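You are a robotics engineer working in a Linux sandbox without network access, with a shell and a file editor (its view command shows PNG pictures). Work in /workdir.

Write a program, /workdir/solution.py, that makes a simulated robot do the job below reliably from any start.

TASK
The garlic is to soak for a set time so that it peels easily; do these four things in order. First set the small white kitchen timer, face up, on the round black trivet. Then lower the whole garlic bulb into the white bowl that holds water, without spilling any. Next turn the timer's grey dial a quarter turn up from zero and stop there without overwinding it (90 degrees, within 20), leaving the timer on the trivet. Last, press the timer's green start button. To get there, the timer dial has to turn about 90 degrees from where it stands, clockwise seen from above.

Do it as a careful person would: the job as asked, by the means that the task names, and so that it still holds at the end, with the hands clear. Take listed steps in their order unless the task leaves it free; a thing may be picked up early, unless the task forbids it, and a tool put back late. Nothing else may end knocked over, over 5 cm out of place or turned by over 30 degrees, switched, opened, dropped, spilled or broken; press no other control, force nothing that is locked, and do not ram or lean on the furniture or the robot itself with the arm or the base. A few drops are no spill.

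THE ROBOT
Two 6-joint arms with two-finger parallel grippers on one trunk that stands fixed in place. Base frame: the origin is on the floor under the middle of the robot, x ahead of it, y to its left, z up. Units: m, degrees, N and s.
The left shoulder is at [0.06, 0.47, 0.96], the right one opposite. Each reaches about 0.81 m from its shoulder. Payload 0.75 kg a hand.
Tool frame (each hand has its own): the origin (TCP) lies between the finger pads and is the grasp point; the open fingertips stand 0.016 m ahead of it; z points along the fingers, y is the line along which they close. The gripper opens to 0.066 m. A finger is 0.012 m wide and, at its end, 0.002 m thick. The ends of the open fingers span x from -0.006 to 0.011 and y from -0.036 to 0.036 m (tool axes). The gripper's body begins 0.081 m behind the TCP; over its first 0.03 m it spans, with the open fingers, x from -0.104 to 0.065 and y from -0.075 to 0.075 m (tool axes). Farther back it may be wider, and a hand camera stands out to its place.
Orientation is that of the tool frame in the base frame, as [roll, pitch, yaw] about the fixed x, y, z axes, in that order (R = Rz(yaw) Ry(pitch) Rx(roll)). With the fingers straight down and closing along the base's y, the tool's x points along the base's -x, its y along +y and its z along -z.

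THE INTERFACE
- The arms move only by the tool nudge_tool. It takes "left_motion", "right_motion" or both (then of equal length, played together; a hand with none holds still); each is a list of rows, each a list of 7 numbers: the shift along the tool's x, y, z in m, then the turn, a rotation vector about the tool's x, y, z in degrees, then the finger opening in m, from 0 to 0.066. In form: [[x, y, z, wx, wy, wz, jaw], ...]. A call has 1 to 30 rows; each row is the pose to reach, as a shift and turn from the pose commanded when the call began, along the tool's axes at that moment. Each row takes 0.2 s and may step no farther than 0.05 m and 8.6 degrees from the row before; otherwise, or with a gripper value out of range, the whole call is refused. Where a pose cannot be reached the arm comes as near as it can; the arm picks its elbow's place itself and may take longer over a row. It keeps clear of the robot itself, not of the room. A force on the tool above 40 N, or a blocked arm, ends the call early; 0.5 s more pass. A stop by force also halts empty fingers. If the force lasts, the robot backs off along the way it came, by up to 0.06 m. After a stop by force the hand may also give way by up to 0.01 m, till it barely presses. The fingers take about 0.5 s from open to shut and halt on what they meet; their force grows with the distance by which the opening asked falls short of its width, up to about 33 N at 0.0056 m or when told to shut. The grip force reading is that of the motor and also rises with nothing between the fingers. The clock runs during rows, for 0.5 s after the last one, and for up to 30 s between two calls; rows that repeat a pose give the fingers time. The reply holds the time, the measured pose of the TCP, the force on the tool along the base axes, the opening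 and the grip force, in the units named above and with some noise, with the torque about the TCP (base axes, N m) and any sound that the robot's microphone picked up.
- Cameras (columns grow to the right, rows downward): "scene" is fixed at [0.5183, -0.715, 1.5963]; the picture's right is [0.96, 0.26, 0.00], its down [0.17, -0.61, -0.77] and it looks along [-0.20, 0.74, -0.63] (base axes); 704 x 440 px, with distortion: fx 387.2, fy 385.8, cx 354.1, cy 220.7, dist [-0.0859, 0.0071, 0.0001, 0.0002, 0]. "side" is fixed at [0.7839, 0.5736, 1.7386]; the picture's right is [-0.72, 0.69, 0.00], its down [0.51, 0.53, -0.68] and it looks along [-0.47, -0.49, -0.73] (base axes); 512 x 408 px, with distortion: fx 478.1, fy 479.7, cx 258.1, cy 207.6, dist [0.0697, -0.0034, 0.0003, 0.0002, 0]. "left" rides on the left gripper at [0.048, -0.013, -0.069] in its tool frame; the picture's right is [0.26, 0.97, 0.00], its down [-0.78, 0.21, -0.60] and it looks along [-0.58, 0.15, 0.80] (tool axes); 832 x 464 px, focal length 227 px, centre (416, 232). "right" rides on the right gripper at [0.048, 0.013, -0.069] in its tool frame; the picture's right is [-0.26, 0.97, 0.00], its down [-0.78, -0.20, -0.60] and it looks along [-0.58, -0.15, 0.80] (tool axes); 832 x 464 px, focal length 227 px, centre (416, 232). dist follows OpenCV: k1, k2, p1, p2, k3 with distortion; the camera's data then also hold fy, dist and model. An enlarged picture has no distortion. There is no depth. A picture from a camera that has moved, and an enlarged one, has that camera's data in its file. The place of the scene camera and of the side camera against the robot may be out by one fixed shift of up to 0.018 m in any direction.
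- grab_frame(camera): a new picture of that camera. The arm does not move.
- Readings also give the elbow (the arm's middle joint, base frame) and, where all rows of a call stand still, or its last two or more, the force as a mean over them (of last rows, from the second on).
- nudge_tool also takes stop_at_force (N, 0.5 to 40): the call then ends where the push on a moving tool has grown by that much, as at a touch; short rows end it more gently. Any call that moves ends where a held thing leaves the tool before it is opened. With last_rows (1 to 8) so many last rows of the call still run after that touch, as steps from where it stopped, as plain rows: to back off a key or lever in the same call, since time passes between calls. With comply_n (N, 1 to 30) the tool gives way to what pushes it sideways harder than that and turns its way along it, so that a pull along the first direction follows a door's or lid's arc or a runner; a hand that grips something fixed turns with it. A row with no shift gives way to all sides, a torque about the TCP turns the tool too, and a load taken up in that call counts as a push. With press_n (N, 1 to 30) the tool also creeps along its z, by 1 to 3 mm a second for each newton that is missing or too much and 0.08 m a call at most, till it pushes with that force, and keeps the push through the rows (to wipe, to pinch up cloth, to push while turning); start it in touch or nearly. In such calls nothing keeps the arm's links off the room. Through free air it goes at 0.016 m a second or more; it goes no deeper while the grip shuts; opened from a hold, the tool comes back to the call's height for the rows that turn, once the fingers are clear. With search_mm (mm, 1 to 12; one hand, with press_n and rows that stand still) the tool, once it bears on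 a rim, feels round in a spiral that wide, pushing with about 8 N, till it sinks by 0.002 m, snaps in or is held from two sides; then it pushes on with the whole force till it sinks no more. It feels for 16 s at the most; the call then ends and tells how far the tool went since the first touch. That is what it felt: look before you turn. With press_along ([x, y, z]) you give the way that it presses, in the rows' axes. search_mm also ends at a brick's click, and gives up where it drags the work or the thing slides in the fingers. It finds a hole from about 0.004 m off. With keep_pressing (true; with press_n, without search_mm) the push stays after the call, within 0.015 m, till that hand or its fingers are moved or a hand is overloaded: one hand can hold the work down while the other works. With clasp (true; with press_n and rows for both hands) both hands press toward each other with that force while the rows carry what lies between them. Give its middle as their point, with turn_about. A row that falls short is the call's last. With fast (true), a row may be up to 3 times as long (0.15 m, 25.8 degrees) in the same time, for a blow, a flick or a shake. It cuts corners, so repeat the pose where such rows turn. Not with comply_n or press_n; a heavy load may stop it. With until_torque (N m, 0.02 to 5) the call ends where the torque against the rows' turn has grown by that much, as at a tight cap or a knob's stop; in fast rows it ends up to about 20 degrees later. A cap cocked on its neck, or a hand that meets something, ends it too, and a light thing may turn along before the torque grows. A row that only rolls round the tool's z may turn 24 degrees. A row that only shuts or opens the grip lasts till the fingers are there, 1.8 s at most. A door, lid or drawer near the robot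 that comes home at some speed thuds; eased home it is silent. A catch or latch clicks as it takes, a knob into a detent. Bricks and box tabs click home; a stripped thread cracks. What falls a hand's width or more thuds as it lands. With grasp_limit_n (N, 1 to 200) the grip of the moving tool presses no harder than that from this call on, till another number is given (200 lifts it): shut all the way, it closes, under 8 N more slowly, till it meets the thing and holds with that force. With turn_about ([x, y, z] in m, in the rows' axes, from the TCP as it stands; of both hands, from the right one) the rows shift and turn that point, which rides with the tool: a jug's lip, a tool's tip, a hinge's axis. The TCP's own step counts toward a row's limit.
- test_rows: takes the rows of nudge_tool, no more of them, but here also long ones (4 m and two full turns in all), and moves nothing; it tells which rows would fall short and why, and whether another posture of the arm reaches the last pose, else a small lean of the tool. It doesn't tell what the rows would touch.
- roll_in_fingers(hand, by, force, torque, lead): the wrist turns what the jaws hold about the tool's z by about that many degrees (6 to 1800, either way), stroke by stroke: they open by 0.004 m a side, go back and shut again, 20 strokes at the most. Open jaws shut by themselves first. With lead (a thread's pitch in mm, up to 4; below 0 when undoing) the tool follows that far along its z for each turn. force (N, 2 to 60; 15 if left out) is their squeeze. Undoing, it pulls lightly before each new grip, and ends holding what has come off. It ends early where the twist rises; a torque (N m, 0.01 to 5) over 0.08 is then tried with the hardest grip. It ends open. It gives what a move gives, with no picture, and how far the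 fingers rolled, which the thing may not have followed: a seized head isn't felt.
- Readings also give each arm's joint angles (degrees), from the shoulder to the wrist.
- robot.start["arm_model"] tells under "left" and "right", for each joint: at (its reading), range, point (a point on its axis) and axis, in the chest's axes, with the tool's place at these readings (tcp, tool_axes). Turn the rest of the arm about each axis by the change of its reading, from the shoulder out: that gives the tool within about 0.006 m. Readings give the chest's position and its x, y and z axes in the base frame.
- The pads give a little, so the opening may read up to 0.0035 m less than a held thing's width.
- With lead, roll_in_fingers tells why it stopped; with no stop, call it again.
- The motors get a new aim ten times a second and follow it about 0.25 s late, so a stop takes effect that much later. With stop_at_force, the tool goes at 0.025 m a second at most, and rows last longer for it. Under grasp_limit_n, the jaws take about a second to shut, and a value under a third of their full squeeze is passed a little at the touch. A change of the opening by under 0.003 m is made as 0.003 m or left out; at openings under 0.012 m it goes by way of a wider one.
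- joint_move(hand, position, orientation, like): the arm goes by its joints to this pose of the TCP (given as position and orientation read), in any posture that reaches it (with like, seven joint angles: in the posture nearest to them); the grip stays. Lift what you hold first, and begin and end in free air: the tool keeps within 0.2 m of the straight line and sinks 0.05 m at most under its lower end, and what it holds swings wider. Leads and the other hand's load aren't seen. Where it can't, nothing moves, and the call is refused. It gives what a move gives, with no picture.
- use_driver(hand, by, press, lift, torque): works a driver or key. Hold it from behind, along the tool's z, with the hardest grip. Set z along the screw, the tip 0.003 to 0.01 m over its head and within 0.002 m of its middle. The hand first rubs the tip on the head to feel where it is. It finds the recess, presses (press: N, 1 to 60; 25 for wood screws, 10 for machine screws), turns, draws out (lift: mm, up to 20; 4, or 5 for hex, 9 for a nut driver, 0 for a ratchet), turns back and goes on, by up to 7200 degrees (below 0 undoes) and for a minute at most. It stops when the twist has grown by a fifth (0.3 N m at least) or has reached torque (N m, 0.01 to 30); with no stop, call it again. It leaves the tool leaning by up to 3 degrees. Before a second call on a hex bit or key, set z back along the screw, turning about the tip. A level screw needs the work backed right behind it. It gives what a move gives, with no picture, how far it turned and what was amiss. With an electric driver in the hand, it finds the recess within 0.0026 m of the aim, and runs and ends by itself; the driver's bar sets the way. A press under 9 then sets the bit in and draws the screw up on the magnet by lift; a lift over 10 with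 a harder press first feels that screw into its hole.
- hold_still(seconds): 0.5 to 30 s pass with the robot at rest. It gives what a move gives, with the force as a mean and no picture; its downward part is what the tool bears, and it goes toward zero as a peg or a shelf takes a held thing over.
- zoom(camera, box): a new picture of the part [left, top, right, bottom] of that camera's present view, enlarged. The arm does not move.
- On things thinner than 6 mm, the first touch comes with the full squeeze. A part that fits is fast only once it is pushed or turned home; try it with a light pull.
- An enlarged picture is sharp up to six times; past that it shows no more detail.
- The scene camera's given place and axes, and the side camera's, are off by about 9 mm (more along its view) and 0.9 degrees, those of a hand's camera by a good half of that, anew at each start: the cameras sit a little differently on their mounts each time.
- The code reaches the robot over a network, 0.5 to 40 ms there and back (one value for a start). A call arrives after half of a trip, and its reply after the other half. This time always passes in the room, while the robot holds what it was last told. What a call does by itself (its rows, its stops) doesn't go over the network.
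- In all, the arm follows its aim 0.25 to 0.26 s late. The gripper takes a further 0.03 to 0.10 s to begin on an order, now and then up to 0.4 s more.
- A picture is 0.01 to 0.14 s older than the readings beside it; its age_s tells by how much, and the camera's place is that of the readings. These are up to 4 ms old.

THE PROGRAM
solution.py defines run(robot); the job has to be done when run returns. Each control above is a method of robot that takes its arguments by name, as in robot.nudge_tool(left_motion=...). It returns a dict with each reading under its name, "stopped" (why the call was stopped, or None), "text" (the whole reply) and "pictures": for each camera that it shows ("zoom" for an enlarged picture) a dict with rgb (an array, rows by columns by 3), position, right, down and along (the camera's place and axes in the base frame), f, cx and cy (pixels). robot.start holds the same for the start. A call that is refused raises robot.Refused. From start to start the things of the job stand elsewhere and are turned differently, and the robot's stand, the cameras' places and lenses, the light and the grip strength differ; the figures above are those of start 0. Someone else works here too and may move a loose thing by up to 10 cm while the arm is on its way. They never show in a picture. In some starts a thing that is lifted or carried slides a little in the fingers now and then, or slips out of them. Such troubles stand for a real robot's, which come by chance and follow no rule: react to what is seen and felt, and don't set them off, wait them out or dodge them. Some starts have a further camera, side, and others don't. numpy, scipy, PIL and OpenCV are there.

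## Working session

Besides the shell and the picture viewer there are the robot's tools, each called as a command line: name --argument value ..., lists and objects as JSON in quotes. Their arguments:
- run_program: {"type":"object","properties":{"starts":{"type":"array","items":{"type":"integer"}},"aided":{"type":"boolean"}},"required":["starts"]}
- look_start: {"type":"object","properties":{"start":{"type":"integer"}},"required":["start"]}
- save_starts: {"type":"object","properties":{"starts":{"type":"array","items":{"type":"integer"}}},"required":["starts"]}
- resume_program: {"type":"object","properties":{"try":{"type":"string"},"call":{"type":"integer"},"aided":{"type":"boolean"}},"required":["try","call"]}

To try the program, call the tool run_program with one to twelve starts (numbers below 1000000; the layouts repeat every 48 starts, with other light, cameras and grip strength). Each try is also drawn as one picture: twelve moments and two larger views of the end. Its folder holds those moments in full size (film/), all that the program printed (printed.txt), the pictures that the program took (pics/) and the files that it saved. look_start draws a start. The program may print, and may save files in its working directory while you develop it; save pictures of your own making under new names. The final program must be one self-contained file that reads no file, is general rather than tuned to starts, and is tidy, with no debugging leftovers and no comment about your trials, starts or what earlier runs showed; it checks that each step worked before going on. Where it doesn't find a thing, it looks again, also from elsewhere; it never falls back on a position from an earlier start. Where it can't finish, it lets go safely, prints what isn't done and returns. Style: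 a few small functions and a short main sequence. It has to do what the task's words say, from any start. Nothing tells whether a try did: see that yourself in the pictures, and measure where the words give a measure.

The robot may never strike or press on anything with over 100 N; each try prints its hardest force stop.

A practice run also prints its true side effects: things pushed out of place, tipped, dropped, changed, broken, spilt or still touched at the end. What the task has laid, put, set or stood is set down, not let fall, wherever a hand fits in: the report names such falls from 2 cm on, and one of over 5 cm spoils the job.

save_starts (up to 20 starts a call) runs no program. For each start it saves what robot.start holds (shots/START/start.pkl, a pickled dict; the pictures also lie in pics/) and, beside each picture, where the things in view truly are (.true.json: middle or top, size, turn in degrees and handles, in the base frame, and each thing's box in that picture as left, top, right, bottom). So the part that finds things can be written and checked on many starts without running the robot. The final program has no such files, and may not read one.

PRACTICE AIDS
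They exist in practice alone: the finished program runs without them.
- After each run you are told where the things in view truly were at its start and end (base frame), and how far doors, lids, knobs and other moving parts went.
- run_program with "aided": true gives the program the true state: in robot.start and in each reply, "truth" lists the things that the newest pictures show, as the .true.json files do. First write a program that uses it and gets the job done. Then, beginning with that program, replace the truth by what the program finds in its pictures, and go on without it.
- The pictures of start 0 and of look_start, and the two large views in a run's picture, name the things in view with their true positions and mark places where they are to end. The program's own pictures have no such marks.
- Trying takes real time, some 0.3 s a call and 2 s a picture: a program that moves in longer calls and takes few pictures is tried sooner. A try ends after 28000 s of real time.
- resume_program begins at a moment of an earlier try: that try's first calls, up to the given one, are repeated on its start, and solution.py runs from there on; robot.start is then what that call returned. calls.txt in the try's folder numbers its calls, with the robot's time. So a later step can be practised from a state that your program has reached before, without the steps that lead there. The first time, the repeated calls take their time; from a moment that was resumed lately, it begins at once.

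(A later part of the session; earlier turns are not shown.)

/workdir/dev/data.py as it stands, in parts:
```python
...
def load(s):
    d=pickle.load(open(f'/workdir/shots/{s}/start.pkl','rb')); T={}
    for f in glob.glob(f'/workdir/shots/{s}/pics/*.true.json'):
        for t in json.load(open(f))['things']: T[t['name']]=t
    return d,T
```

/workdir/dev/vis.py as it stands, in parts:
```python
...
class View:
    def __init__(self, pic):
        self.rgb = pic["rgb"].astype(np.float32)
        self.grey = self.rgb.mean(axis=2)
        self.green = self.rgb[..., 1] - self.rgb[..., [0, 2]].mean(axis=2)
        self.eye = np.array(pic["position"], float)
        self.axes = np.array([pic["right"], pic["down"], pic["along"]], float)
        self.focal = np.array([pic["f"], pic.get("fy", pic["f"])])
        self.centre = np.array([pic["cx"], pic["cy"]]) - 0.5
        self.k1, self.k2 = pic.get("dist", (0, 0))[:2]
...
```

View /workdir/pics/m1.png

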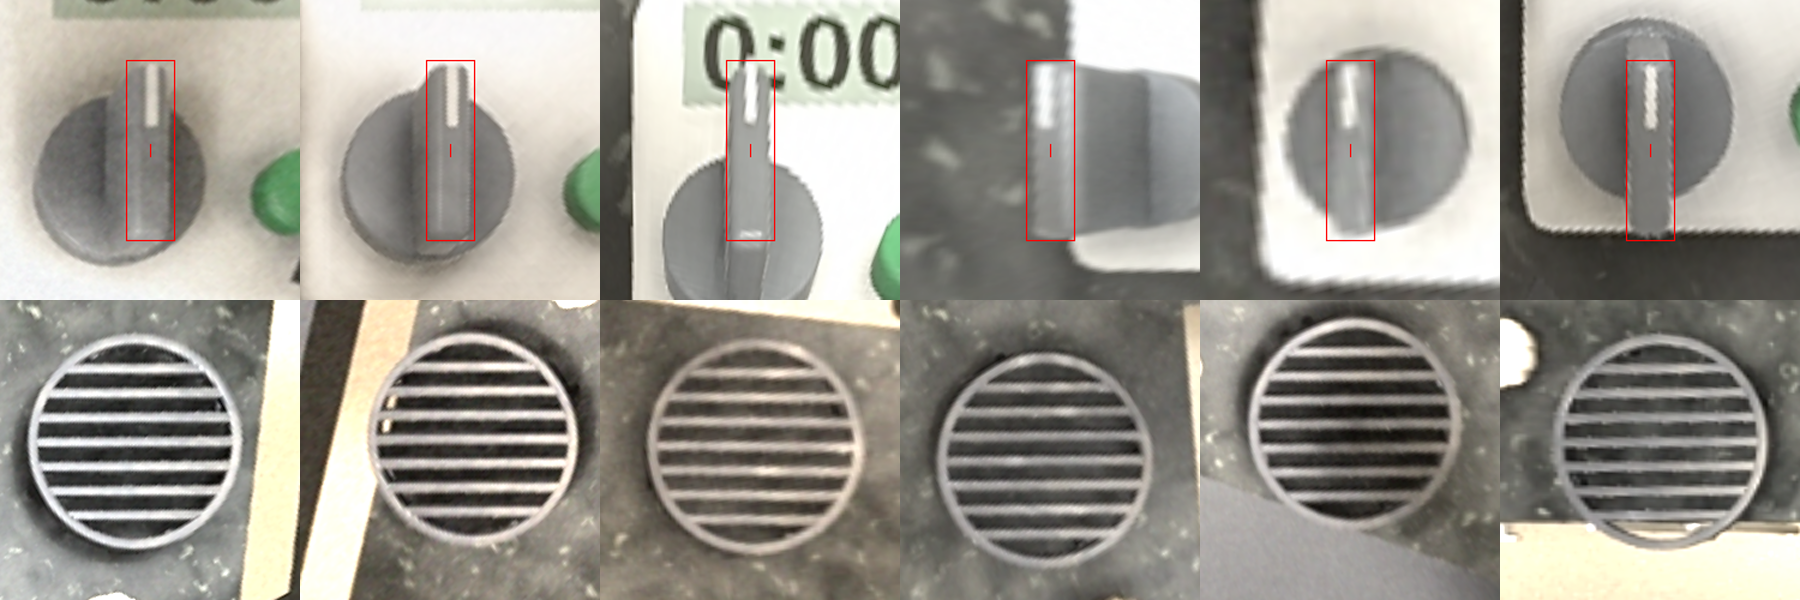

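```bash
cd /workdir; mkdir -p src; cat > src/a_seeing.py <<'E'
"""Sets the timer on the trivet, soaks the garlic, winds the dial a quarter turn and presses start.

The fixed cameras tell roughly where things are. The hand cameras, calibrated on the fingers, guide
the hands by fitting models of the things to their outlines. Lengths in m, angles in degrees.
"""
import cv2
import numpy as np
from scipy.ndimage import maximum_filter
from scipy.optimize import least_squares
from scipy.spatial.transform import Rotation


class Setback(Exception):
    """An attempt at a step has gone wrong."""


# ---------------------------------------------------------------- geometry

UP = np.array([0.0, 0.0, 1.0])


def frame(place=(0, 0, 0), turn=np.eye(3)):
    pose = np.eye(4)
    pose[:3, :3], pose[:3, 3] = turn, place
    return pose


def euler(order, *angles):
    return Rotation.from_euler(order, angles, degrees=True).as_matrix()


def level(place, heading=0):
    return frame(place, euler("Z", heading)[0])


def put(pose, points):
    return points @ pose[:3, :3].T + pose[:3, 3]


def bearing(vector):
    return np.degrees(np.arctan2(vector[..., 1], vector[..., 0]))


def wrap(angle):
    return (angle + 180) % 360 - 180


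def apart(a, b):
    """Horizontal distance between two poses."""
    return np.linalg.norm(a[:2, 3] - b[:2, 3])


def rings(centre, *profile, count=24):
    """Points round an upright axis, one ring for each (radius, height) of the profile."""
    a = np.arange(count) * 2 * np.pi / count
    return np.vstack([np.c_[centre[0] + r * np.cos(a), centre[1] + r * np.sin(a), np.full(count, z)]
                      for r, z in profile])


def grid(xs, ys, z):
    return np.stack(np.broadcast_arrays(xs[:, None], ys[None, :], z), axis=-1)


# ---------------------------------------------------------------- the things
# A model is a list of convex parts: (points, picture channel, +1 if brighter inside, edge samples).

COUNTER = 0.92
WORK_AREA = np.array([[0.2, -0.6], [0.84, 0.7]])
TRIVET_TOP, TRIVET_RADIUS, BAR_PITCH = COUNTER + 0.018, 0.09, 0.0205
BOWL_RIM, BOWL_RADIUS, BOWL_FLOOR = COUNTER + 0.068, 0.0745, COUNTER + 0.011
BOWL = [(rings((0, 0), (BOWL_RADIUS, 0), count=48), "grey", 1, 96)]
GARLIC_MIDDLE, GARLIC_RADIUS = COUNTER + 0.02, 0.026
GARLIC = [(rings((0, 0), *[(GARLIC_RADIUS * np.cos(a), 0.021 * np.sin(a)) for a in np.linspace(-1.4, 1.4, 11)]),
           "grey", 1, 60)]

# The timer's frame lies in the middle of its face, with y towards the display, where the dial points at zero.
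TIMER_HEIGHT = 0.022
DIAL, DISC_TOP, RIDGE_TOP = np.array([-0.014, -0.018, 0]), 0.0046, 0.016
BUTTON = np.array([0.021, -0.02, 0.0046])
CASE = np.vstack([rings((x, y), (0.001, 0), (0.0046, -0.0016), (0.0062, -0.0054), (0.0062, -0.0166), (0.0046, -0.0204),
                        count=12) for x in (-0.0313, 0.0313) for y in (-0.0388, 0.0388)])
TIMER = [(CASE, "grey", 1, 120),
         (rings(BUTTON, (0.0075, 0), (0.0075, BUTTON[2])), "green", 1, 24),
         (rings(DIAL, (0.0159, 0), (0.0159, DISC_TOP)), "grey", -1, 40),
         (np.array([(x, y, 0) for x in (-0.0258, 0.0258) for y in (0.0152, 0.0369)]), "green", 1, 40)]


# ---------------------------------------------------------------- seeing

class View:
    """A picture with its camera. What the hand itself hides is blanked out."""

    def __init__(self, picture, camera=None, hidden=()):
        given = frame(picture["position"], np.transpose([picture[k] for k in ("right", "down", "along")]))
        self.camera = given if camera is None else camera
        self.eye = self.camera[:3, 3]
        self.focal = np.array([picture["f"], picture.get("fy", picture["f"])])
        self.centre = np.array([picture["cx"], picture["cy"]]) - 0.5
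        self.k1, self.k2 = picture.get("dist", (0, 0))[:2]
        blank = np.zeros(picture["rgb"].shape[:2], np.uint8)
        for points in hidden:
            cv2.fillConvexPoly(blank, cv2.convexHull(np.int32(self.pixels(points))), 1)
        self.rgb = np.where(cv2.dilate(blank, np.ones((7, 7)))[..., None], np.nan, np.float32(picture["rgb"]))
        self.grey = self.rgb.mean(axis=2)
        self.log = 40 * np.log(self.grey + 10)
        self.green = self.rgb[..., 1] - self.rgb[..., ::2].mean(axis=2)

    def stretch(self, flat):
        r2 = np.minimum((flat ** 2).sum(axis=-1, keepdims=True), 2)
        return 1 + self.k1 * r2 + self.k2 * r2 ** 2

    def pixels(self, points):
        local = (points - self.eye) @ self.camera[:3, :3]
        flat = local[..., :2] / np.maximum(local[..., 2:], 0.005)
        return flat * self.stretch(flat) * self.focal + self.centre

    def at_height(self, pixel, z):
        flat = seen = (pixel - self.centre) / self.focal
        for _ in range(4):
            flat = seen / self.stretch(flat)
        ray = self.camera[:3, :3] @ np.append(flat, 1)
        return self.eye + ray * (z - self.eye[2]) / min(ray[2], -1e-3)

    def scale(self, point):
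        """Pixels to the metre at a point."""
        return self.focal[0] / max((point - self.eye) @ self.camera[:3, 2], 0.03)

    def shade(self, points, image=None):
        return sample(self.log if image is None else image, self.pixels(points))


def sample(image, pixels):
    flat = np.float32(pixels).reshape(len(pixels), -1, 2)
    values = cv2.remap(image, flat, None, cv2.INTER_LINEAR, borderValue=(np.nan,) * 3)
    return values.reshape(pixels.shape[:-1] + image.shape[2:])


def outline(view, points, pose, count):
    """Evenly spaced model points on a convex part's silhouette, and their outward normals in the picture."""
    pixels = view.pixels(put(pose, points))
    hull = cv2.convexHull(np.float32(pixels), returnPoints=False)[:, 0]
    hull = np.append(hull, hull[0])
    sides = np.diff(pixels[hull], axis=0)
    run = np.append(0, np.cumsum(np.linalg.norm(sides, axis=1) + 1e-9))
    spots = (np.arange(count) + 0.5) * run[-1] / count
    normals = sides @ [[0, -1], [1, 0]] / np.diff(run)[:, None]
    return (np.transpose([np.interp(spots, run, axis) for axis in points[hull].T]),
            normals[np.searchsorted(run, spots) - 1])


def edges(view, part, pose, reach):
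    """A part's visible outline points, their normals, the edges found within reach, and which of these are clear."""
    points, channel, sign, count = part
    points, normals = outline(view, points, pose, count)
    pixels = view.pixels(put(pose, points))
    steps = np.arange(-reach - 1, reach + 1.01, 0.5)
    across = pixels[:, None] + steps[:, None] * normals[:, None]
    along = (normals @ [[0, 1], [-1, 0]])[:, None]
    profile = sign * np.mean([sample(getattr(view, channel), across + k * along) for k in (-1, 0, 1)], axis=0)
    drop, steps = profile[:, :-4] - profile[:, 4:], steps[2:-2]
    seen = np.isfinite(drop[:, len(steps) // 2])
    drop = np.nan_to_num(drop)
    best = np.argmax(drop * (1 - 0.4 * (steps / reach) ** 2), axis=1)
    peak = drop[np.arange(count), best]
    weight = np.maximum(drop - 0.6 * peak[:, None], 0) * (abs(steps - steps[best, None]) <= 2) + 1e-9
    found = pixels + normals * (weight @ steps / weight.sum(axis=1))[:, None]
    clear = peak > max(1.5, 0.2 * np.percentile(peak, 85))
    return points[seen], normals[seen], found[seen], clear[seen]


def fit(view, model, guess, slack, search, tolerance):
    """Moves a model onto the picture's edges. Gives its pose, and for each part the shares seen and matched."""
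    def moved(change):
        return guess @ frame(change[:3], Rotation.from_rotvec(change[3:]).as_matrix())

    def misfit(change, points, normals, found):
        return ((view.pixels(put(moved(change), points)) - found) * normals).sum(axis=1)

    scale, change, prior = view.scale(guess[:3, 3]), np.zeros(6), 1 / np.square(slack)
    for reach in np.maximum(np.geomspace(search, tolerance, 8) * scale, 2):
        parts = [edges(view, part, moved(change), reach) for part in model]
        *match, clear = map(np.concatenate, zip(*parts))
        for _ in range(3):
            error = misfit(change, *match)
            slope = np.array([misfit(change + 1e-5 * unit, *match) - error for unit in np.eye(6)]) / 1e-5
            weighted = slope * clear / ((reach / 4) ** 2 + error ** 2)
            change -= np.linalg.solve(weighted @ slope.T + np.diag(prior), weighted @ error + prior * change)
    hits = [(abs(misfit(change, *match)) < reach / 2) & clear for *match, clear in parts]
    seen = np.array([len(hit) / part[3] for hit, part in zip(hits, model)])
    return moved(change), seen, np.array([hit.sum() / max(len(hit), 1) for hit in hits])


def search_area(near, z, step):
    low, high = WORK_AREA if near is None else (near[:2, 3] - 0.16, near[:2, 3] + 0.16)
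    return grid(np.arange(low[0], high[0], step), np.arange(low[1], high[1], step), z)


def timer_guesses(view):
    """For each green spot of the button's size, the timer pose that best explains what surrounds it."""
    spots = grid(np.arange(-0.052, 0.053, 0.004), np.arange(-0.06, 0.061, 0.004), 0).reshape(-1, 3)
    white = (abs(spots[:, :2]) < (0.0375, 0.045)).all(axis=1) & (np.linalg.norm(spots - DIAL, axis=1) > 0.016)
    turns = [level((0, 0, 0), heading) @ frame(-BUTTON) for heading in range(0, 360, 6)]
    around = np.array([put(turn, spots) for turn in turns])
    green = view.rgb[..., 1] - view.rgb[..., ::2].max(axis=2) > 0.1 * view.grey + 4
    _, _, stats, middles = cv2.connectedComponentsWithStats(np.uint8(green))
    for area, middle in zip(stats[1:, 4], middles[1:]):
        for base in (COUNTER, TRIVET_TOP):
            button = view.at_height(middle, base + TIMER_HEIGHT + BUTTON[2])
            if 0.25 < area / (np.pi * (0.0075 * view.scale(button)) ** 2) < 3:
                shades = np.ma.masked_invalid(view.shade(button + around))
                shades -= shades.mean(axis=1, keepdims=True)
                likeness = ((shades * white).sum(axis=1) / (shades.std(axis=1) + 1)).filled(0) / white.sum()
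                if likeness.max() > 0.4:
                    yield frame(button) @ turns[likeness.argmax()]


def find_timer(view, near=None):
    best, best_score = None, 0
    for guess in [*timer_guesses(view)] + ([] if near is None else [near]):
        pose, seen, matched = fit(view, TIMER, guess, [0.015] * 3 + [0.08] * 3, 0.012, 0.0012)
        score = seen * matched @ [3, 1, 1, 1]
        if score > best_score and seen[0] > 0.25 and matched[0] > 0.6 and matched[1:].sum() > 1.3:
            best, best_score = pose, score
    return best


def dial_angle(view, timer):
    """How far clockwise from zero the white mark on the dial's ridge points; None if it can't be made out."""
    angles = np.arange(-30, 300)
    strips = grid(np.array([-0.0024, 0, 0.0024]), np.arange(0.005, 0.0135, 0.001), RIDGE_TOP)
    left, mark, right = view.shade(np.array([put(timer @ level(DIAL, -a), strips) for a in angles])).swapaxes(0, 1)
    contrast = np.nan_to_num(np.median(mark - np.maximum(left, right), axis=1))
    best = angles[contrast.argmax()]
    weight = np.maximum(contrast - contrast.max() / 2, 0) * (abs(angles - best) < 15)
    return weight @ angles / weight.sum() if contrast.max() > 4 else None


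def find_trivet(view, near=None):
    """Matches the ring and its bars, at every turn, to the picture as seen from above."""
    area = search_area(near, TRIVET_TOP, 0.002)
    area = grid(*[np.arange(axis[0] - 0.1, axis[-1] + 0.1, 0.002) for axis in (area[:, 0, 0], area[0, :, 1])], TRIVET_TOP)
    top = view.shade(area)
    seen = np.float32(top < np.nanmedian(top[np.isfinite(top)] if np.isfinite(top).any() else 0) + 32)
    smooth = [cv2.GaussianBlur(np.nan_to_num(top) * seen, (0, 0), s) / (cv2.GaussianBlur(seen, (0, 0), s) + 1e-6)
              for s in (0.8, 4)]
    detail = np.tanh((smooth[0] - smooth[1]) / 4) * seen
    spots = grid(*[np.arange(-0.1, 0.101, 0.002)] * 2, 0)
    radius = np.linalg.norm(spots, axis=2)
    rim = np.cos((radius - 0.0865) * 2 * np.pi / BAR_PITCH) * (abs(radius - 0.0865) < BAR_PITCH / 2)
    best, best_score = None, 0
    for angle in np.radians(np.arange(0, 180, 4)):
        bars = np.cos(spots @ (np.cos(angle), np.sin(angle), 0) * 2 * np.pi / BAR_PITCH) * (radius < 0.078)
        template = np.float32(bars + 1.5 * rim)
        score = cv2.matchTemplate(detail, template, cv2.TM_CCORR) / abs(template).sum()
        if score.max() > best_score:
            best_score, spot = score.max(), np.unravel_index(score.argmax(), score.shape)
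            best = frame(area[50:, 50:][spot])
    DBG.append(best_score)
    return best if best_score > 0.13 else None


def round_guesses(view, near, z, radius, upright):
    """The likeliest places for a white disc (upright) or ball of this radius on the dark counter."""
    area = search_area(near, z, 0.005)
    facing = UP if upright else view.eye - area
    u = np.cross(facing, (1, 0, 0))
    u, v = (w / np.linalg.norm(w, axis=-1, keepdims=True) for w in (u, np.cross(facing, u)))
    score = 0
    for angle in np.arange(20) * np.pi / 10:
        out = np.cos(angle) * u + np.sin(angle) * v
        step = view.shade(area + (radius - 0.007) * out) - view.shade(area + (radius + 0.008) * out)
        score = score + np.nan_to_num(np.tanh(step / 15)) / 20
    peaks = (score == maximum_filter(score, 9)) & (score > 0.3)
    return [frame(place) for place in area[peaks][np.argsort(-score[peaks])[:5]]]
E
cat > dev/t1.py <<'E'
import sys,glob,time,warnings; sys.path[:0]=['dev','src']
import a_seeing as S; from a_seeing import *; from data import load
S.DBG=[]
np.set_printoptions(precision=2,suppress=True,linewidth=200)
t=time.time()
for s in range(36):
    d,T=load(s); out=[]
    for c in('scene','side'):
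        v=View(d['pictures'][c]); P=find_timer(v); t0=T['kitchen timer']
        out.append('timer None' if P is None else f"timer {(P[:3,3]-[*t0['centre'][:2],.942])*100} {wrap(bearing(P[:3,0])-t0['yaw']):.0f}")
        P=find_trivet(v); out.append(f"{S.DBG[-1]:.2f} "+('None' if P is None else f"{(P[:2,3]-T['trivet']['centre'][:2])*100}"))
    print(s,*out,sep=' | ')
print(time.time()-t)
E
python3 dev/t1.py
```

```text
0 | timer [ 0.41  3.18 -0.39] -1 | 0.83 [0.4 3.4] | timer [-1.54 -2.12  1.33] -1 | 0.81 [-1.8 -3. ]
1 | timer [-0.03  0.13 -1.16] 0 | 0.78 [0.3 0.7] | timer [-1.33  0.86 -2.62] 0 | 0.84 [-0.7 -0.3]
2 | timer [-0.96 -2.32  1.54] 1 | 0.69 [-1.4 -2.7] | timer [ 1.15  0.84 -3.  ] 1 | 0.66 [ 0.6 -0.7]
3 | timer [ 1.2  -1.57 -0.63] 1 | 0.84 [ 1.3 -0.6] | timer [-1.64  3.33 -5.32] 2 | 0.80 [-0.7 -0.4]
4 | timer None | 0.62 [1.3 3.3] | timer [-0.01  0.31  0.52] 0 | 0.68 [-0.3 -0.1]
5 | timer [ 1.6   0.49 -0.27] -0 | 0.83 [1.  0.4] | timer [-1.59  5.29 -4.56] 3 | 0.83 [-0.4  2.2]
6 | timer [ 0.73 -0.45 -0.4 ] 0 | 0.74 [0.9 0.2] | timer [ 0.25  0.38 -1.18] -1 | 0.79 [0.5 0.2]
7 | timer [ 0.02  2.09 -0.61] 0 | 0.85 [-0.2  2.4] | timer [-0.38 -1.25 -1.05] 0 | 0.84 [-0.4  0.4]
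8 | timer [ 0.93 -0.96  0.19] -0 | 0.85 [ 1.  -0.7] | timer [-0.46  0.5  -0.56] -0 | 0.84 [-0.4  0.5]
9 | timer [ 0.09  0.49 -0.67] 1 | 0.74 [0.3 1.5] | timer [-0.69  0.98  0.87] 1 | 0.77 [-0.9  1.9]
10 | timer [ 2.05 -2.92  1.61] -0 | 0.80 [ 1.7 -3.8] | timer [0.29 0.87 0.4 ] -0 | 0.85 [0.1 1.4]
11 | timer [-2.23  1.89 -4.74] -0 | 0.82 [-1.3 -1.4] | timer [-0.26 -0.65 -0.96] 1 | 0.75 [-0.3  0.6]
12 | timer [-0.5   2.89  0.42] -0 | 0.85 [-0.6  3.7] | timer [-0.97  0.21  0.32] -0 | 0.87 [-0.8  0.1]
13 | timer [ 0.05 -0.76 -0.04] -1 | 0.87 [ 0.2 -0.4] | timer [-0.51 -0.42  0.15] 1 | 0.85 [-0.8 -0.4]
14 | timer [ 1.31  0.76 -0.73] 1 | 0.74 [1.4 1.4] | timer [-0.08  0.43  0.3 ] 0 | 0.81 [0.  0.8]
15 | timer [-0.73  3.12 -3.32] 1 | 0.83 [-1.2  1.2] | timer [-0.15  0.6  -0.47] 1 | 0.71 [-0.4  1. ]
16 | timer [-2.04  0.61 -0.77] -1 | 0.81 [-1.6  1.2] | timer [-0.25 -1.13 -0.26] 0 | 0.87 [-0.2 -1.4]
17 | timer [-1.01  2.75 -0.41] -1 | 0.56 [-0.8  2.8] | timer [-0.09  0.96 -2.28] 0 | 0.85 [0.2 0.2]
18 | timer [ 0.12 -1.81  0.32] 1 | 0.85 [-0.2 -1.6] | timer [ 1.8  -1.19 -1.04] 1 | 0.79 [1.8 0.2]
19 | timer [ 0.04 -1.77  0.22] -0 | 0.70 [ 0.  -1.4] | timer [-1.88  2.89 -3.9 ] 0 | 0.67 [-1.6  0.6]
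20 | timer [-0.82  0.97 -1.22] -0 | 0.84 [-0.4  1. ] | timer [-0.87 -0.49 -0.16] 0 | 0.81 [-1.  -0.2]
21 | timer [ 0.6   2.02 -0.85] -1 | 0.71 [0.6 2.5] | timer [-0.17  3.89 -1.9 ] 0 | 0.87 [-0.2  2.9]
22 | timer [1.46 0.21 0.5 ] 0 | 0.86 [ 1.  -0.3] | timer [0.56 0.55 1.61] 1 | 0.77 [0.2 1.9]
23 | timer [ 0.63  2.04 -2.39] 0 | 0.67 [0.9 0.6] | timer [0.91 0.83 0.83] 0 | 0.68 [0.7 0.2]
24 | timer [ 1.99  0.1  -0.48] -0 | 0.76 [2.1 0.5] | timer [ 0.37  1.38 -0.36] -0 | 0.80 [0.5 1.3]
25 | timer [-0.98 -0.32  2.72] 1 | 0.74 [-0.7  2.5] | timer [ 0.23 -0.12 -0.28] 0 | 0.79 [0.1 0.3]
26 | timer [ 1.08 -1.15  0.11] 1 | 0.87 [ 0.9 -1.1] | timer [ 2.99 -1.93  0.16] 0 | 0.87 [ 3.1 -1.9]
27 | timer [ 0.49 -1.93  0.19] 1 | 0.82 [ 0.3 -1.3] | timer [ 0.59  1.66 -1.92] -1 | 0.84 [1.3 1.1]
28 | timer [-1.41 -1.73  1.16] 1 | 0.85 [-1.8 -2.5] | timer [-0.38  0.04 -1.04] 1 | 0.81 [-1.  -0.5]
29 | timer [-0.02 -0.7  -0.66] -0 | 0.83 [0.4 0.5] | timer [-0.78  2.88 -4.77] 0 | 0.82 [0.4 0.9]
30 | timer [0.64 1.82 0.93] 0 | 0.84 [0.6 1.2] | timer [ 0.2   0.36 -0.21] 0 | 0.84 [0.2 0.2]
31 | timer [-0.95 -1.54  0.87] -0 | 0.79 [-0.6 -2. ] | timer [-0.79  0.85 -0.34] 0 | 0.87 [-0.8  0.8]
32 | timer [-1.27 -1.66  0.82] 0 | 0.87 [-1.2 -1.8] | timer [-2.1   2.4  -4.03] 1 | 0.88 [-1.4 -0.6]
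33 | timer [-1.34  3.01 -2.31] 0 | 0.84 [-1.4  1.6] | timer [-1.76 -4.31  0.01] 1 | 0.83 [-1.8 -3.4]
34 | timer [-2.24 -0.27  2.65] -1 | 0.69 [-3.2 -3. ] | timer [-0.42 -0.72 -0.05] -0 | 0.87 [-0.4 -0.4]
35 | timer [ 1.46 -0.16  0.14] 1 | 0.84 [ 1.2 -0.2] | timer [ 0.89  1.18 -0.63] -0 | 0.81 [1.  1.2]
11.240405321121216
```

```bash
cd /workdir; ls -la; ls dev src runs; cat src/a_seeing.py
```

```text
total 36
drwxr-xr-x  8 agent agent 4096 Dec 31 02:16 .
drwxr-xr-x 22 root  root  4096 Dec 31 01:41 ..
drwxr-xr-x  2 agent agent 4096 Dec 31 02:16 dev
drwxr-xr-x  2 agent agent 4096 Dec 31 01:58 pics
drwxr-xr-x 16 agent agent 4096 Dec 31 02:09 runs
drwxr-xr-x 38 agent agent 4096 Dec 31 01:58 shots
-rw-r--r--  1 agent agent 2639 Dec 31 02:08 solution.py
drwxr-xr-x  2 agent agent 4096 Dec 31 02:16 src
drwxr-xr-x  3 agent agent 4096 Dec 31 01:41 start0
dev:
cams.pkl
data.py
fitfinger.py
fittimer.py
fric.py
kin.py
mont.py
summ.py
t1.py
vis.py

runs:
003_start0
004_start0
005_start1
005_start2
005_start5
005_start9
006_start10
006_start17
006_start24
006_start29
006_start3
006_start33
006_start4
006_start6

src:
a_seeing.py
"""Sets the timer on the trivet, soaks the garlic, winds the dial a quarter turn and presses start.

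The fixed cameras tell roughly where things are. The hand cameras, calibrated on the fingers, guide
the hands by fitting models of the things to their outlines. Lengths in m, angles in degrees.
"""
import cv2
import numpy as np
from scipy.ndimage import maximum_filter
from scipy.optimize import least_squares
from scipy.spatial.transform import Rotation


class Setback(Exception):
    """An attempt at a step has gone wrong."""


# ---------------------------------------------------------------- geometry

UP = np.array([0.0, 0.0, 1.0])


def frame(place=(0, 0, 0), turn=np.eye(3)):
    pose = np.eye(4)
    pose[:3, :3], pose[:3, 3] = turn, place
    return pose


def euler(order, *angles):
    return Rotation.from_euler(order, angles, degrees=True).as_matrix()


def level(place, heading=0):
    return frame(place, euler("Z", heading)[0])


def put(pose, points):
    return points @ pose[:3, :3].T + pose[:3, 3]


def bearing(vector):
    return np.degrees(np.arctan2(vector[..., 1], vector[..., 0]))


def wrap(angle):
    return (angle + 180) % 360 - 180


def apart(a, b):
    """Horizontal distance between two poses."""
    return np.linalg.norm(a[:2, 3] - b[:2, 3])


def rings(centre, *profile, count=24):
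    """Points round an upright axis, one ring for each (radius, height) of the profile."""
    a = np.arange(count) * 2 * np.pi / count
    return np.vstack([np.c_[centre[0] + r * np.cos(a), centre[1] + r * np.sin(a), np.full(count, z)]
                      for r, z in profile])


def grid(xs, ys, z):
    return np.stack(np.broadcast_arrays(xs[:, None], ys[None, :], z), axis=-1)


# ---------------------------------------------------------------- the things
# A model is a list of convex parts: (points, picture channel, +1 if brighter inside, edge samples).

COUNTER = 0.92
WORK_AREA = np.array([[0.2, -0.6], [0.84, 0.7]])
TRIVET_TOP, TRIVET_RADIUS, BAR_PITCH = COUNTER + 0.018, 0.09, 0.0205
BOWL_RIM, BOWL_RADIUS, BOWL_FLOOR = COUNTER + 0.068, 0.0745, COUNTER + 0.011
BOWL = [(rings((0, 0), (BOWL_RADIUS, 0), count=48), "grey", 1, 96)]
GARLIC_MIDDLE, GARLIC_RADIUS = COUNTER + 0.02, 0.026
GARLIC = [(rings((0, 0), *[(GARLIC_RADIUS * np.cos(a), 0.021 * np.sin(a)) for a in np.linspace(-1.4, 1.4, 11)]),
           "grey", 1, 60)]

# The timer's frame lies in the middle of its face, with y towards the display, where the dial points at zero.
TIMER_HEIGHT = 0.022
DIAL, DISC_TOP, RIDGE_TOP = np.array([-0.014, -0.018, 0]), 0.0046, 0.016
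BUTTON = np.array([0.021, -0.02, 0.0046])
CASE = np.vstack([rings((x, y), (0.001, 0), (0.0046, -0.0016), (0.0062, -0.0054), (0.0062, -0.0166), (0.0046, -0.0204),
                        count=12) for x in (-0.0313, 0.0313) for y in (-0.0388, 0.0388)])
TIMER = [(CASE, "grey", 1, 120),
         (rings(BUTTON, (0.0075, 0), (0.0075, BUTTON[2])), "green", 1, 24),
         (rings(DIAL, (0.0159, 0), (0.0159, DISC_TOP)), "grey", -1, 40),
         (np.array([(x, y, 0) for x in (-0.0258, 0.0258) for y in (0.0152, 0.0369)]), "green", 1, 40)]


# ---------------------------------------------------------------- seeing

class View:
    """A picture with its camera. What the hand itself hides is blanked out."""

    def __init__(self, picture, camera=None, hidden=()):
        given = frame(picture["position"], np.transpose([picture[k] for k in ("right", "down", "along")]))
        self.camera = given if camera is None else camera
        self.eye = self.camera[:3, 3]
        self.focal = np.array([picture["f"], picture.get("fy", picture["f"])])
        self.centre = np.array([picture["cx"], picture["cy"]]) - 0.5
        self.k1, self.k2 = picture.get("dist", (0, 0))[:2]
        blank = np.zeros(picture["rgb"].shape[:2], np.uint8)
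        for points in hidden:
            cv2.fillConvexPoly(blank, cv2.convexHull(np.int32(self.pixels(points))), 1)
        self.rgb = np.where(cv2.dilate(blank, np.ones((7, 7)))[..., None], np.nan, np.float32(picture["rgb"]))
        self.grey = self.rgb.mean(axis=2)
        self.log = 40 * np.log(self.grey + 10)
        self.green = self.rgb[..., 1] - self.rgb[..., ::2].mean(axis=2)

    def stretch(self, flat):
        r2 = np.minimum((flat ** 2).sum(axis=-1, keepdims=True), 2)
        return 1 + self.k1 * r2 + self.k2 * r2 ** 2

    def pixels(self, points):
        local = (points - self.eye) @ self.camera[:3, :3]
        flat = local[..., :2] / np.maximum(local[..., 2:], 0.005)
        return flat * self.stretch(flat) * self.focal + self.centre

    def at_height(self, pixel, z):
        flat = seen = (pixel - self.centre) / self.focal
        for _ in range(4):
            flat = seen / self.stretch(flat)
        ray = self.camera[:3, :3] @ np.append(flat, 1)
        return self.eye + ray * (z - self.eye[2]) / min(ray[2], -1e-3)

    def scale(self, point):
        """Pixels to the metre at a point."""
        return self.focal[0] / max((point - self.eye) @ self.camera[:3, 2], 0.03)

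    def shade(self, points, image=None):
        return sample(self.log if image is None else image, self.pixels(points))


def sample(image, pixels):
    flat = np.float32(pixels).reshape(len(pixels), -1, 2)
    values = cv2.remap(image, flat, None, cv2.INTER_LINEAR, borderValue=(np.nan,) * 3)
    return values.reshape(pixels.shape[:-1] + image.shape[2:])


def outline(view, points, pose, count):
    """Evenly spaced model points on a convex part's silhouette, and their outward normals in the picture."""
    pixels = view.pixels(put(pose, points))
    hull = cv2.convexHull(np.float32(pixels), returnPoints=False)[:, 0]
    hull = np.append(hull, hull[0])
    sides = np.diff(pixels[hull], axis=0)
    run = np.append(0, np.cumsum(np.linalg.norm(sides, axis=1) + 1e-9))
    spots = (np.arange(count) + 0.5) * run[-1] / count
    normals = sides @ [[0, -1], [1, 0]] / np.diff(run)[:, None]
    return (np.transpose([np.interp(spots, run, axis) for axis in points[hull].T]),
            normals[np.searchsorted(run, spots) - 1])


def edges(view, part, pose, reach):
    """A part's visible outline points, their normals, the edges found within reach, and which of these are clear."""
    points, channel, sign, count = part
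    points, normals = outline(view, points, pose, count)
    pixels = view.pixels(put(pose, points))
    steps = np.arange(-reach - 1, reach + 1.01, 0.5)
    across = pixels[:, None] + steps[:, None] * normals[:, None]
    along = (normals @ [[0, 1], [-1, 0]])[:, None]
    profile = sign * np.mean([sample(getattr(view, channel), across + k * along) for k in (-1, 0, 1)], axis=0)
    drop, steps = profile[:, :-4] - profile[:, 4:], steps[2:-2]
    seen = np.isfinite(drop[:, len(steps) // 2])
    drop = np.nan_to_num(drop)
    best = np.argmax(drop * (1 - 0.4 * (steps / reach) ** 2), axis=1)
    peak = drop[np.arange(count), best]
    weight = np.maximum(drop - 0.6 * peak[:, None], 0) * (abs(steps - steps[best, None]) <= 2) + 1e-9
    found = pixels + normals * (weight @ steps / weight.sum(axis=1))[:, None]
    clear = peak > max(1.5, 0.2 * np.percentile(peak, 85))
    return points[seen], normals[seen], found[seen], clear[seen]


def fit(view, model, guess, slack, search, tolerance):
    """Moves a model onto the picture's edges. Gives its pose, and for each part the shares seen and matched."""
    def moved(change):
        return guess @ frame(change[:3], Rotation.from_rotvec(change[3:]).as_matrix())

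    def misfit(change, points, normals, found):
        return ((view.pixels(put(moved(change), points)) - found) * normals).sum(axis=1)

    scale, change, prior = view.scale(guess[:3, 3]), np.zeros(6), 1 / np.square(slack)
    for reach in np.maximum(np.geomspace(search, tolerance, 8) * scale, 2):
        parts = [edges(view, part, moved(change), reach) for part in model]
        *match, clear = map(np.concatenate, zip(*parts))
        for _ in range(3):
            error = misfit(change, *match)
            slope = np.array([misfit(change + 1e-5 * unit, *match) - error for unit in np.eye(6)]) / 1e-5
            weighted = slope * clear / ((reach / 4) ** 2 + error ** 2)
            change -= np.linalg.solve(weighted @ slope.T + np.diag(prior), weighted @ error + prior * change)
    hits = [(abs(misfit(change, *match)) < reach / 2) & clear for *match, clear in parts]
    seen = np.array([len(hit) / part[3] for hit, part in zip(hits, model)])
    return moved(change), seen, np.array([hit.sum() / max(len(hit), 1) for hit in hits])


def search_area(near, z, step):
    low, high = WORK_AREA if near is None else (near[:2, 3] - 0.16, near[:2, 3] + 0.16)
    return grid(np.arange(low[0], high[0], step), np.arange(low[1], high[1], step), z)


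def timer_guesses(view):
    """For each green spot of the button's size, the timer pose that best explains what surrounds it."""
    spots = grid(np.arange(-0.052, 0.053, 0.004), np.arange(-0.06, 0.061, 0.004), 0).reshape(-1, 3)
    white = (abs(spots[:, :2]) < (0.0375, 0.045)).all(axis=1) & (np.linalg.norm(spots - DIAL, axis=1) > 0.016)
    turns = [level((0, 0, 0), heading) @ frame(-BUTTON) for heading in range(0, 360, 6)]
    around = np.array([put(turn, spots) for turn in turns])
    green = view.rgb[..., 1] - view.rgb[..., ::2].max(axis=2) > 0.1 * view.grey + 4
    _, _, stats, middles = cv2.connectedComponentsWithStats(np.uint8(green))
    for area, middle in zip(stats[1:, 4], middles[1:]):
        for base in (COUNTER, TRIVET_TOP):
            button = view.at_height(middle, base + TIMER_HEIGHT + BUTTON[2])
            if 0.25 < area / (np.pi * (0.0075 * view.scale(button)) ** 2) < 3:
                shades = np.ma.masked_invalid(view.shade(button + around))
                shades -= shades.mean(axis=1, keepdims=True)
                likeness = ((shades * white).sum(axis=1) / (shades.std(axis=1) + 1)).filled(0) / white.sum()
                if likeness.max() > 0.4:
                    yield frame(button) @ turns[likeness.argmax()]


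def find_timer(view, near=None):
    best, best_score = None, 0
    for guess in [*timer_guesses(view)] + ([] if near is None else [near]):
        pose, seen, matched = fit(view, TIMER, guess, [0.015] * 3 + [0.08] * 3, 0.012, 0.0012)
        score = seen * matched @ [3, 1, 1, 1]
        if score > best_score and seen[0] > 0.25 and matched[0] > 0.6 and matched[1:].sum() > 1.3:
            best, best_score = pose, score
    return best


def dial_angle(view, timer):
    """How far clockwise from zero the white mark on the dial's ridge points; None if it can't be made out."""
    angles = np.arange(-30, 300)
    strips = grid(np.array([-0.0024, 0, 0.0024]), np.arange(0.005, 0.0135, 0.001), RIDGE_TOP)
    left, mark, right = view.shade(np.array([put(timer @ level(DIAL, -a), strips) for a in angles])).swapaxes(0, 1)
    contrast = np.nan_to_num(np.median(mark - np.maximum(left, right), axis=1))
    best = angles[contrast.argmax()]
    weight = np.maximum(contrast - contrast.max() / 2, 0) * (abs(angles - best) < 15)
    return weight @ angles / weight.sum() if contrast.max() > 4 else None


def find_trivet(view, near=None):
    """Matches the ring and its bars, at every turn, to the picture as seen from above."""
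    area = search_area(near, TRIVET_TOP, 0.002)
    area = grid(*[np.arange(axis[0] - 0.1, axis[-1] + 0.1, 0.002) for axis in (area[:, 0, 0], area[0, :, 1])], TRIVET_TOP)
    top = view.shade(area)
    seen = np.float32(top < np.nanmedian(top[np.isfinite(top)] if np.isfinite(top).any() else 0) + 32)
    smooth = [cv2.GaussianBlur(np.nan_to_num(top) * seen, (0, 0), s) / (cv2.GaussianBlur(seen, (0, 0), s) + 1e-6)
              for s in (0.8, 4)]
    detail = np.tanh((smooth[0] - smooth[1]) / 4) * seen
    spots = grid(*[np.arange(-0.1, 0.101, 0.002)] * 2, 0)
    radius = np.linalg.norm(spots, axis=2)
    rim = np.cos((radius - 0.0865) * 2 * np.pi / BAR_PITCH) * (abs(radius - 0.0865) < BAR_PITCH / 2)
    best, best_score = None, 0
    for angle in np.radians(np.arange(0, 180, 4)):
        bars = np.cos(spots @ (np.cos(angle), np.sin(angle), 0) * 2 * np.pi / BAR_PITCH) * (radius < 0.078)
        template = np.float32(bars + 1.5 * rim)
        score = cv2.matchTemplate(detail, template, cv2.TM_CCORR) / abs(template).sum()
        if score.max() > best_score:
            best_score, spot = score.max(), np.unravel_index(score.argmax(), score.shape)
            best = frame(area[50:, 50:][spot])
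    DBG.append(best_score)
    return best if best_score > 0.13 else None


def round_guesses(view, near, z, radius, upright):
    """The likeliest places for a white disc (upright) or ball of this radius on the dark counter."""
    area = search_area(near, z, 0.005)
    facing = UP if upright else view.eye - area
    u = np.cross(facing, (1, 0, 0))
    u, v = (w / np.linalg.norm(w, axis=-1, keepdims=True) for w in (u, np.cross(facing, u)))
    score = 0
    for angle in np.arange(20) * np.pi / 10:
        out = np.cos(angle) * u + np.sin(angle) * v
        step = view.shade(area + (radius - 0.007) * out) - view.shade(area + (radius + 0.008) * out)
        score = score + np.nan_to_num(np.tanh(step / 15)) / 20
    peaks = (score == maximum_filter(score, 9)) & (score > 0.3)
    return [frame(place) for place in area[peaks][np.argsort(-score[peaks])[:5]]]
```

```bash
cd /workdir; cat solution.py; cat dev/kin.py; cat dev/data.py; cat dev/mont.py; cat dev/t1.py
```

```text
import numpy as np, pickle
from scipy.spatial.transform import Rotation as Rot
LOG=[]
def pose(r, h):
    return np.array(r[h+'_position']), Rot.from_euler('xyz', r[h+'_orientation'], degrees=True).as_matrix()
def att(yaw, lean=0):
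    return Rot.from_euler('ZY', [yaw, -lean], degrees=True).as_matrix() @ np.diag([-1., 1, -1])
class A:
    def __init__(s, robot, h):
        s.robot, s.h, s.r, s.jaw = robot, h, robot.start, 0.066
        s.p, s.R = pose(s.r, h)
        s.S=np.array([.06,.47 if h=='left' else -.47,.96])
    def go(s, p, R, jaw=None, step=0.03, hold=0, tag='', **kw):
        if jaw is not None: s.jaw = jaw
        p0, R0 = s.p, s.R
        d = R0.T @ (np.array(p) - p0); w = Rot.from_matrix(R0.T @ R).as_rotvec(degrees=True)
        n = int(max(1, np.ceil(np.linalg.norm(d)/step), np.ceil(np.linalg.norm(w)/8)))
        rows = [[*(d*k/n), *(w*k/n), s.jaw] for k in range(1, n+1)]
        rows += [rows[-1]]*hold
        s.r = s.robot.nudge_tool(**{s.h+'_motion': [[float(x) for x in r] for r in rows]}, **kw)
        s.p, s.R = np.array(p,float), R
        LOG.append(dict(kind='go',tag=tag,h=s.h,p=s.p,R=R,r={k:v for k,v in s.r.items() if k not in('pictures','text')}))
    def pic(s, tag, box=None, cam=None):
        r = s.robot.zoom(camera=cam or s.h, box=box) if box else s.robot.grab_frame(camera=cam or s.h)
        LOG.append(dict(kind='pic',tag=tag,h=s.h,p=s.p,R=s.R,r={k:v for k,v in s.r.items() if k not in('pictures','text')},pic=list(r['pictures'].values())[0],truth=r.get('truth')))
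        return r
def run(robot):
    T = {t['name']: t for t in robot.start['truth']}
    L, a = A(robot,'left'), A(robot, 'right')
    for h in (L,a):
        h.go(h.S+[.32,0,.36], att(0,65),hold=2)
        for j in (0.066,0.036):
            h.go(h.p,h.R,jaw=j,hold=3)
            h.pic('finger',[236,110,596,311] if j<.05 else None)
        h.go(h.S+[.24,0,.22], att(0),jaw=.066)
    for h,names in ((a,['kitchen timer','trivet']),(L,['garlic bulb','cereal bowl'])):
        for n in names:
            for z,back in ((.2,.03),(.12,.0),(.075,0)):
                d = np.array(T[n]['centre'])
                az=np.degrees(np.arctan2(*(d-h.S)[1::-1]))
                p=d+Rot.from_euler('z',az,degrees=True).apply([-back,0,z])
                for lean in range(0,60,3):
                    R=att(az,lean)
                    if np.linalg.norm(p-.2*R[:,2]-h.S)<.59: break
                h.go(p,R,hold=2)
                r=h.pic(n)
                T.update({t['name']: t for t in r['truth']})
            h.go(h.p+[-.03,0,.1],h.R)
        h.go(h.S+[.24,0,.22], att(0),jaw=.066)
    pickle.dump(LOG,open('log.pkl','wb'))
import numpy as np
from scipy.spatial.transform import Rotation as Rot
def pose(r, h):
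    return np.array(r[h+'_position']), Rot.from_euler('xyz', r[h+'_orientation'], degrees=True).as_matrix()
def ik(h,p,R):
    S=np.array([.06,.47 if h=='left' else -.47,.96])
    w=p-.2*R[:,2]-S
    q1=np.arctan2(w[1],w[0]); r=np.hypot(w[0],w[1]); d=np.hypot(r,w[2])
    a,b=.3059,.3
    A=np.arccos(np.clip((a*a+d*d-b*b)/(2*a*d),-1,1)); B=np.arccos(np.clip((b*b+d*d-a*a)/(2*b*d),-1,1))
    el=np.arctan2(w[2],r)
    q2=np.pi/2-(el+A)-np.radians(11.31); q3=np.pi/2-(el-B)-q2
    M=Rot.from_euler('ZY',[q1,q2+q3]).as_matrix().T@R
    e=Rot.from_matrix(M).as_euler('ZYZ')
    return np.degrees([q1,q2,q3,*e])
import pickle, json, glob, numpy as np
def load(s):
    d=pickle.load(open(f'/workdir/shots/{s}/start.pkl','rb')); T={}
    for f in glob.glob(f'/workdir/shots/{s}/pics/*.true.json'):
        for t in json.load(open(f))['things']: T[t['name']]=t
    return d,T
import sys, cv2, numpy as np
def mont(ims, cols, w=None, labels=None):
    w = w or max(i.shape[1] for i in ims)
    ims=[cv2.resize(i,(w,int(round(i.shape[0]*w/i.shape[1]))),interpolation=cv2.INTER_AREA if w<i.shape[1] else cv2.INTER_CUBIC) for i in ims]
    h=max(i.shape[0] for i in ims)
    rows=(len(ims)+cols-1)//cols
    M=np.zeros((rows*h,cols*w,3),np.uint8)
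    for k,i in enumerate(ims):
        r,c=divmod(k,cols); M[r*h:r*h+i.shape[0],c*w:c*w+w]=i
        if labels: cv2.putText(M,str(labels[k]),(c*w+4,r*h+16),0,0.55,(0,255,255),2)
    return M
if __name__=='__main__':
    out,cols,w=sys.argv[1],int(sys.argv[2]),int(sys.argv[3]); fs=sys.argv[4:]
    cv2.imwrite(out,mont([cv2.imread(f) for f in fs],cols,w,['/'.join(f.split('/')[-3::2])[:-4] for f in fs]))
import sys,glob,time,warnings; sys.path[:0]=['dev','src']
import a_seeing as S; from a_seeing import *; from data import load
S.DBG=[]
np.set_printoptions(precision=2,suppress=True,linewidth=200)
t=time.time()
for s in range(36):
    d,T=load(s); out=[]
    for c in('scene','side'):
        v=View(d['pictures'][c]); P=find_timer(v); t0=T['kitchen timer']
        out.append('timer None' if P is None else f"timer {(P[:3,3]-[*t0['centre'][:2],.942])*100} {wrap(bearing(P[:3,0])-t0['yaw']):.0f}")
        P=find_trivet(v); out.append(f"{S.DBG[-1]:.2f} "+('None' if P is None else f"{(P[:2,3]-T['trivet']['centre'][:2])*100}"))
    print(s,*out,sep=' | ')
print(time.time()-t)
```

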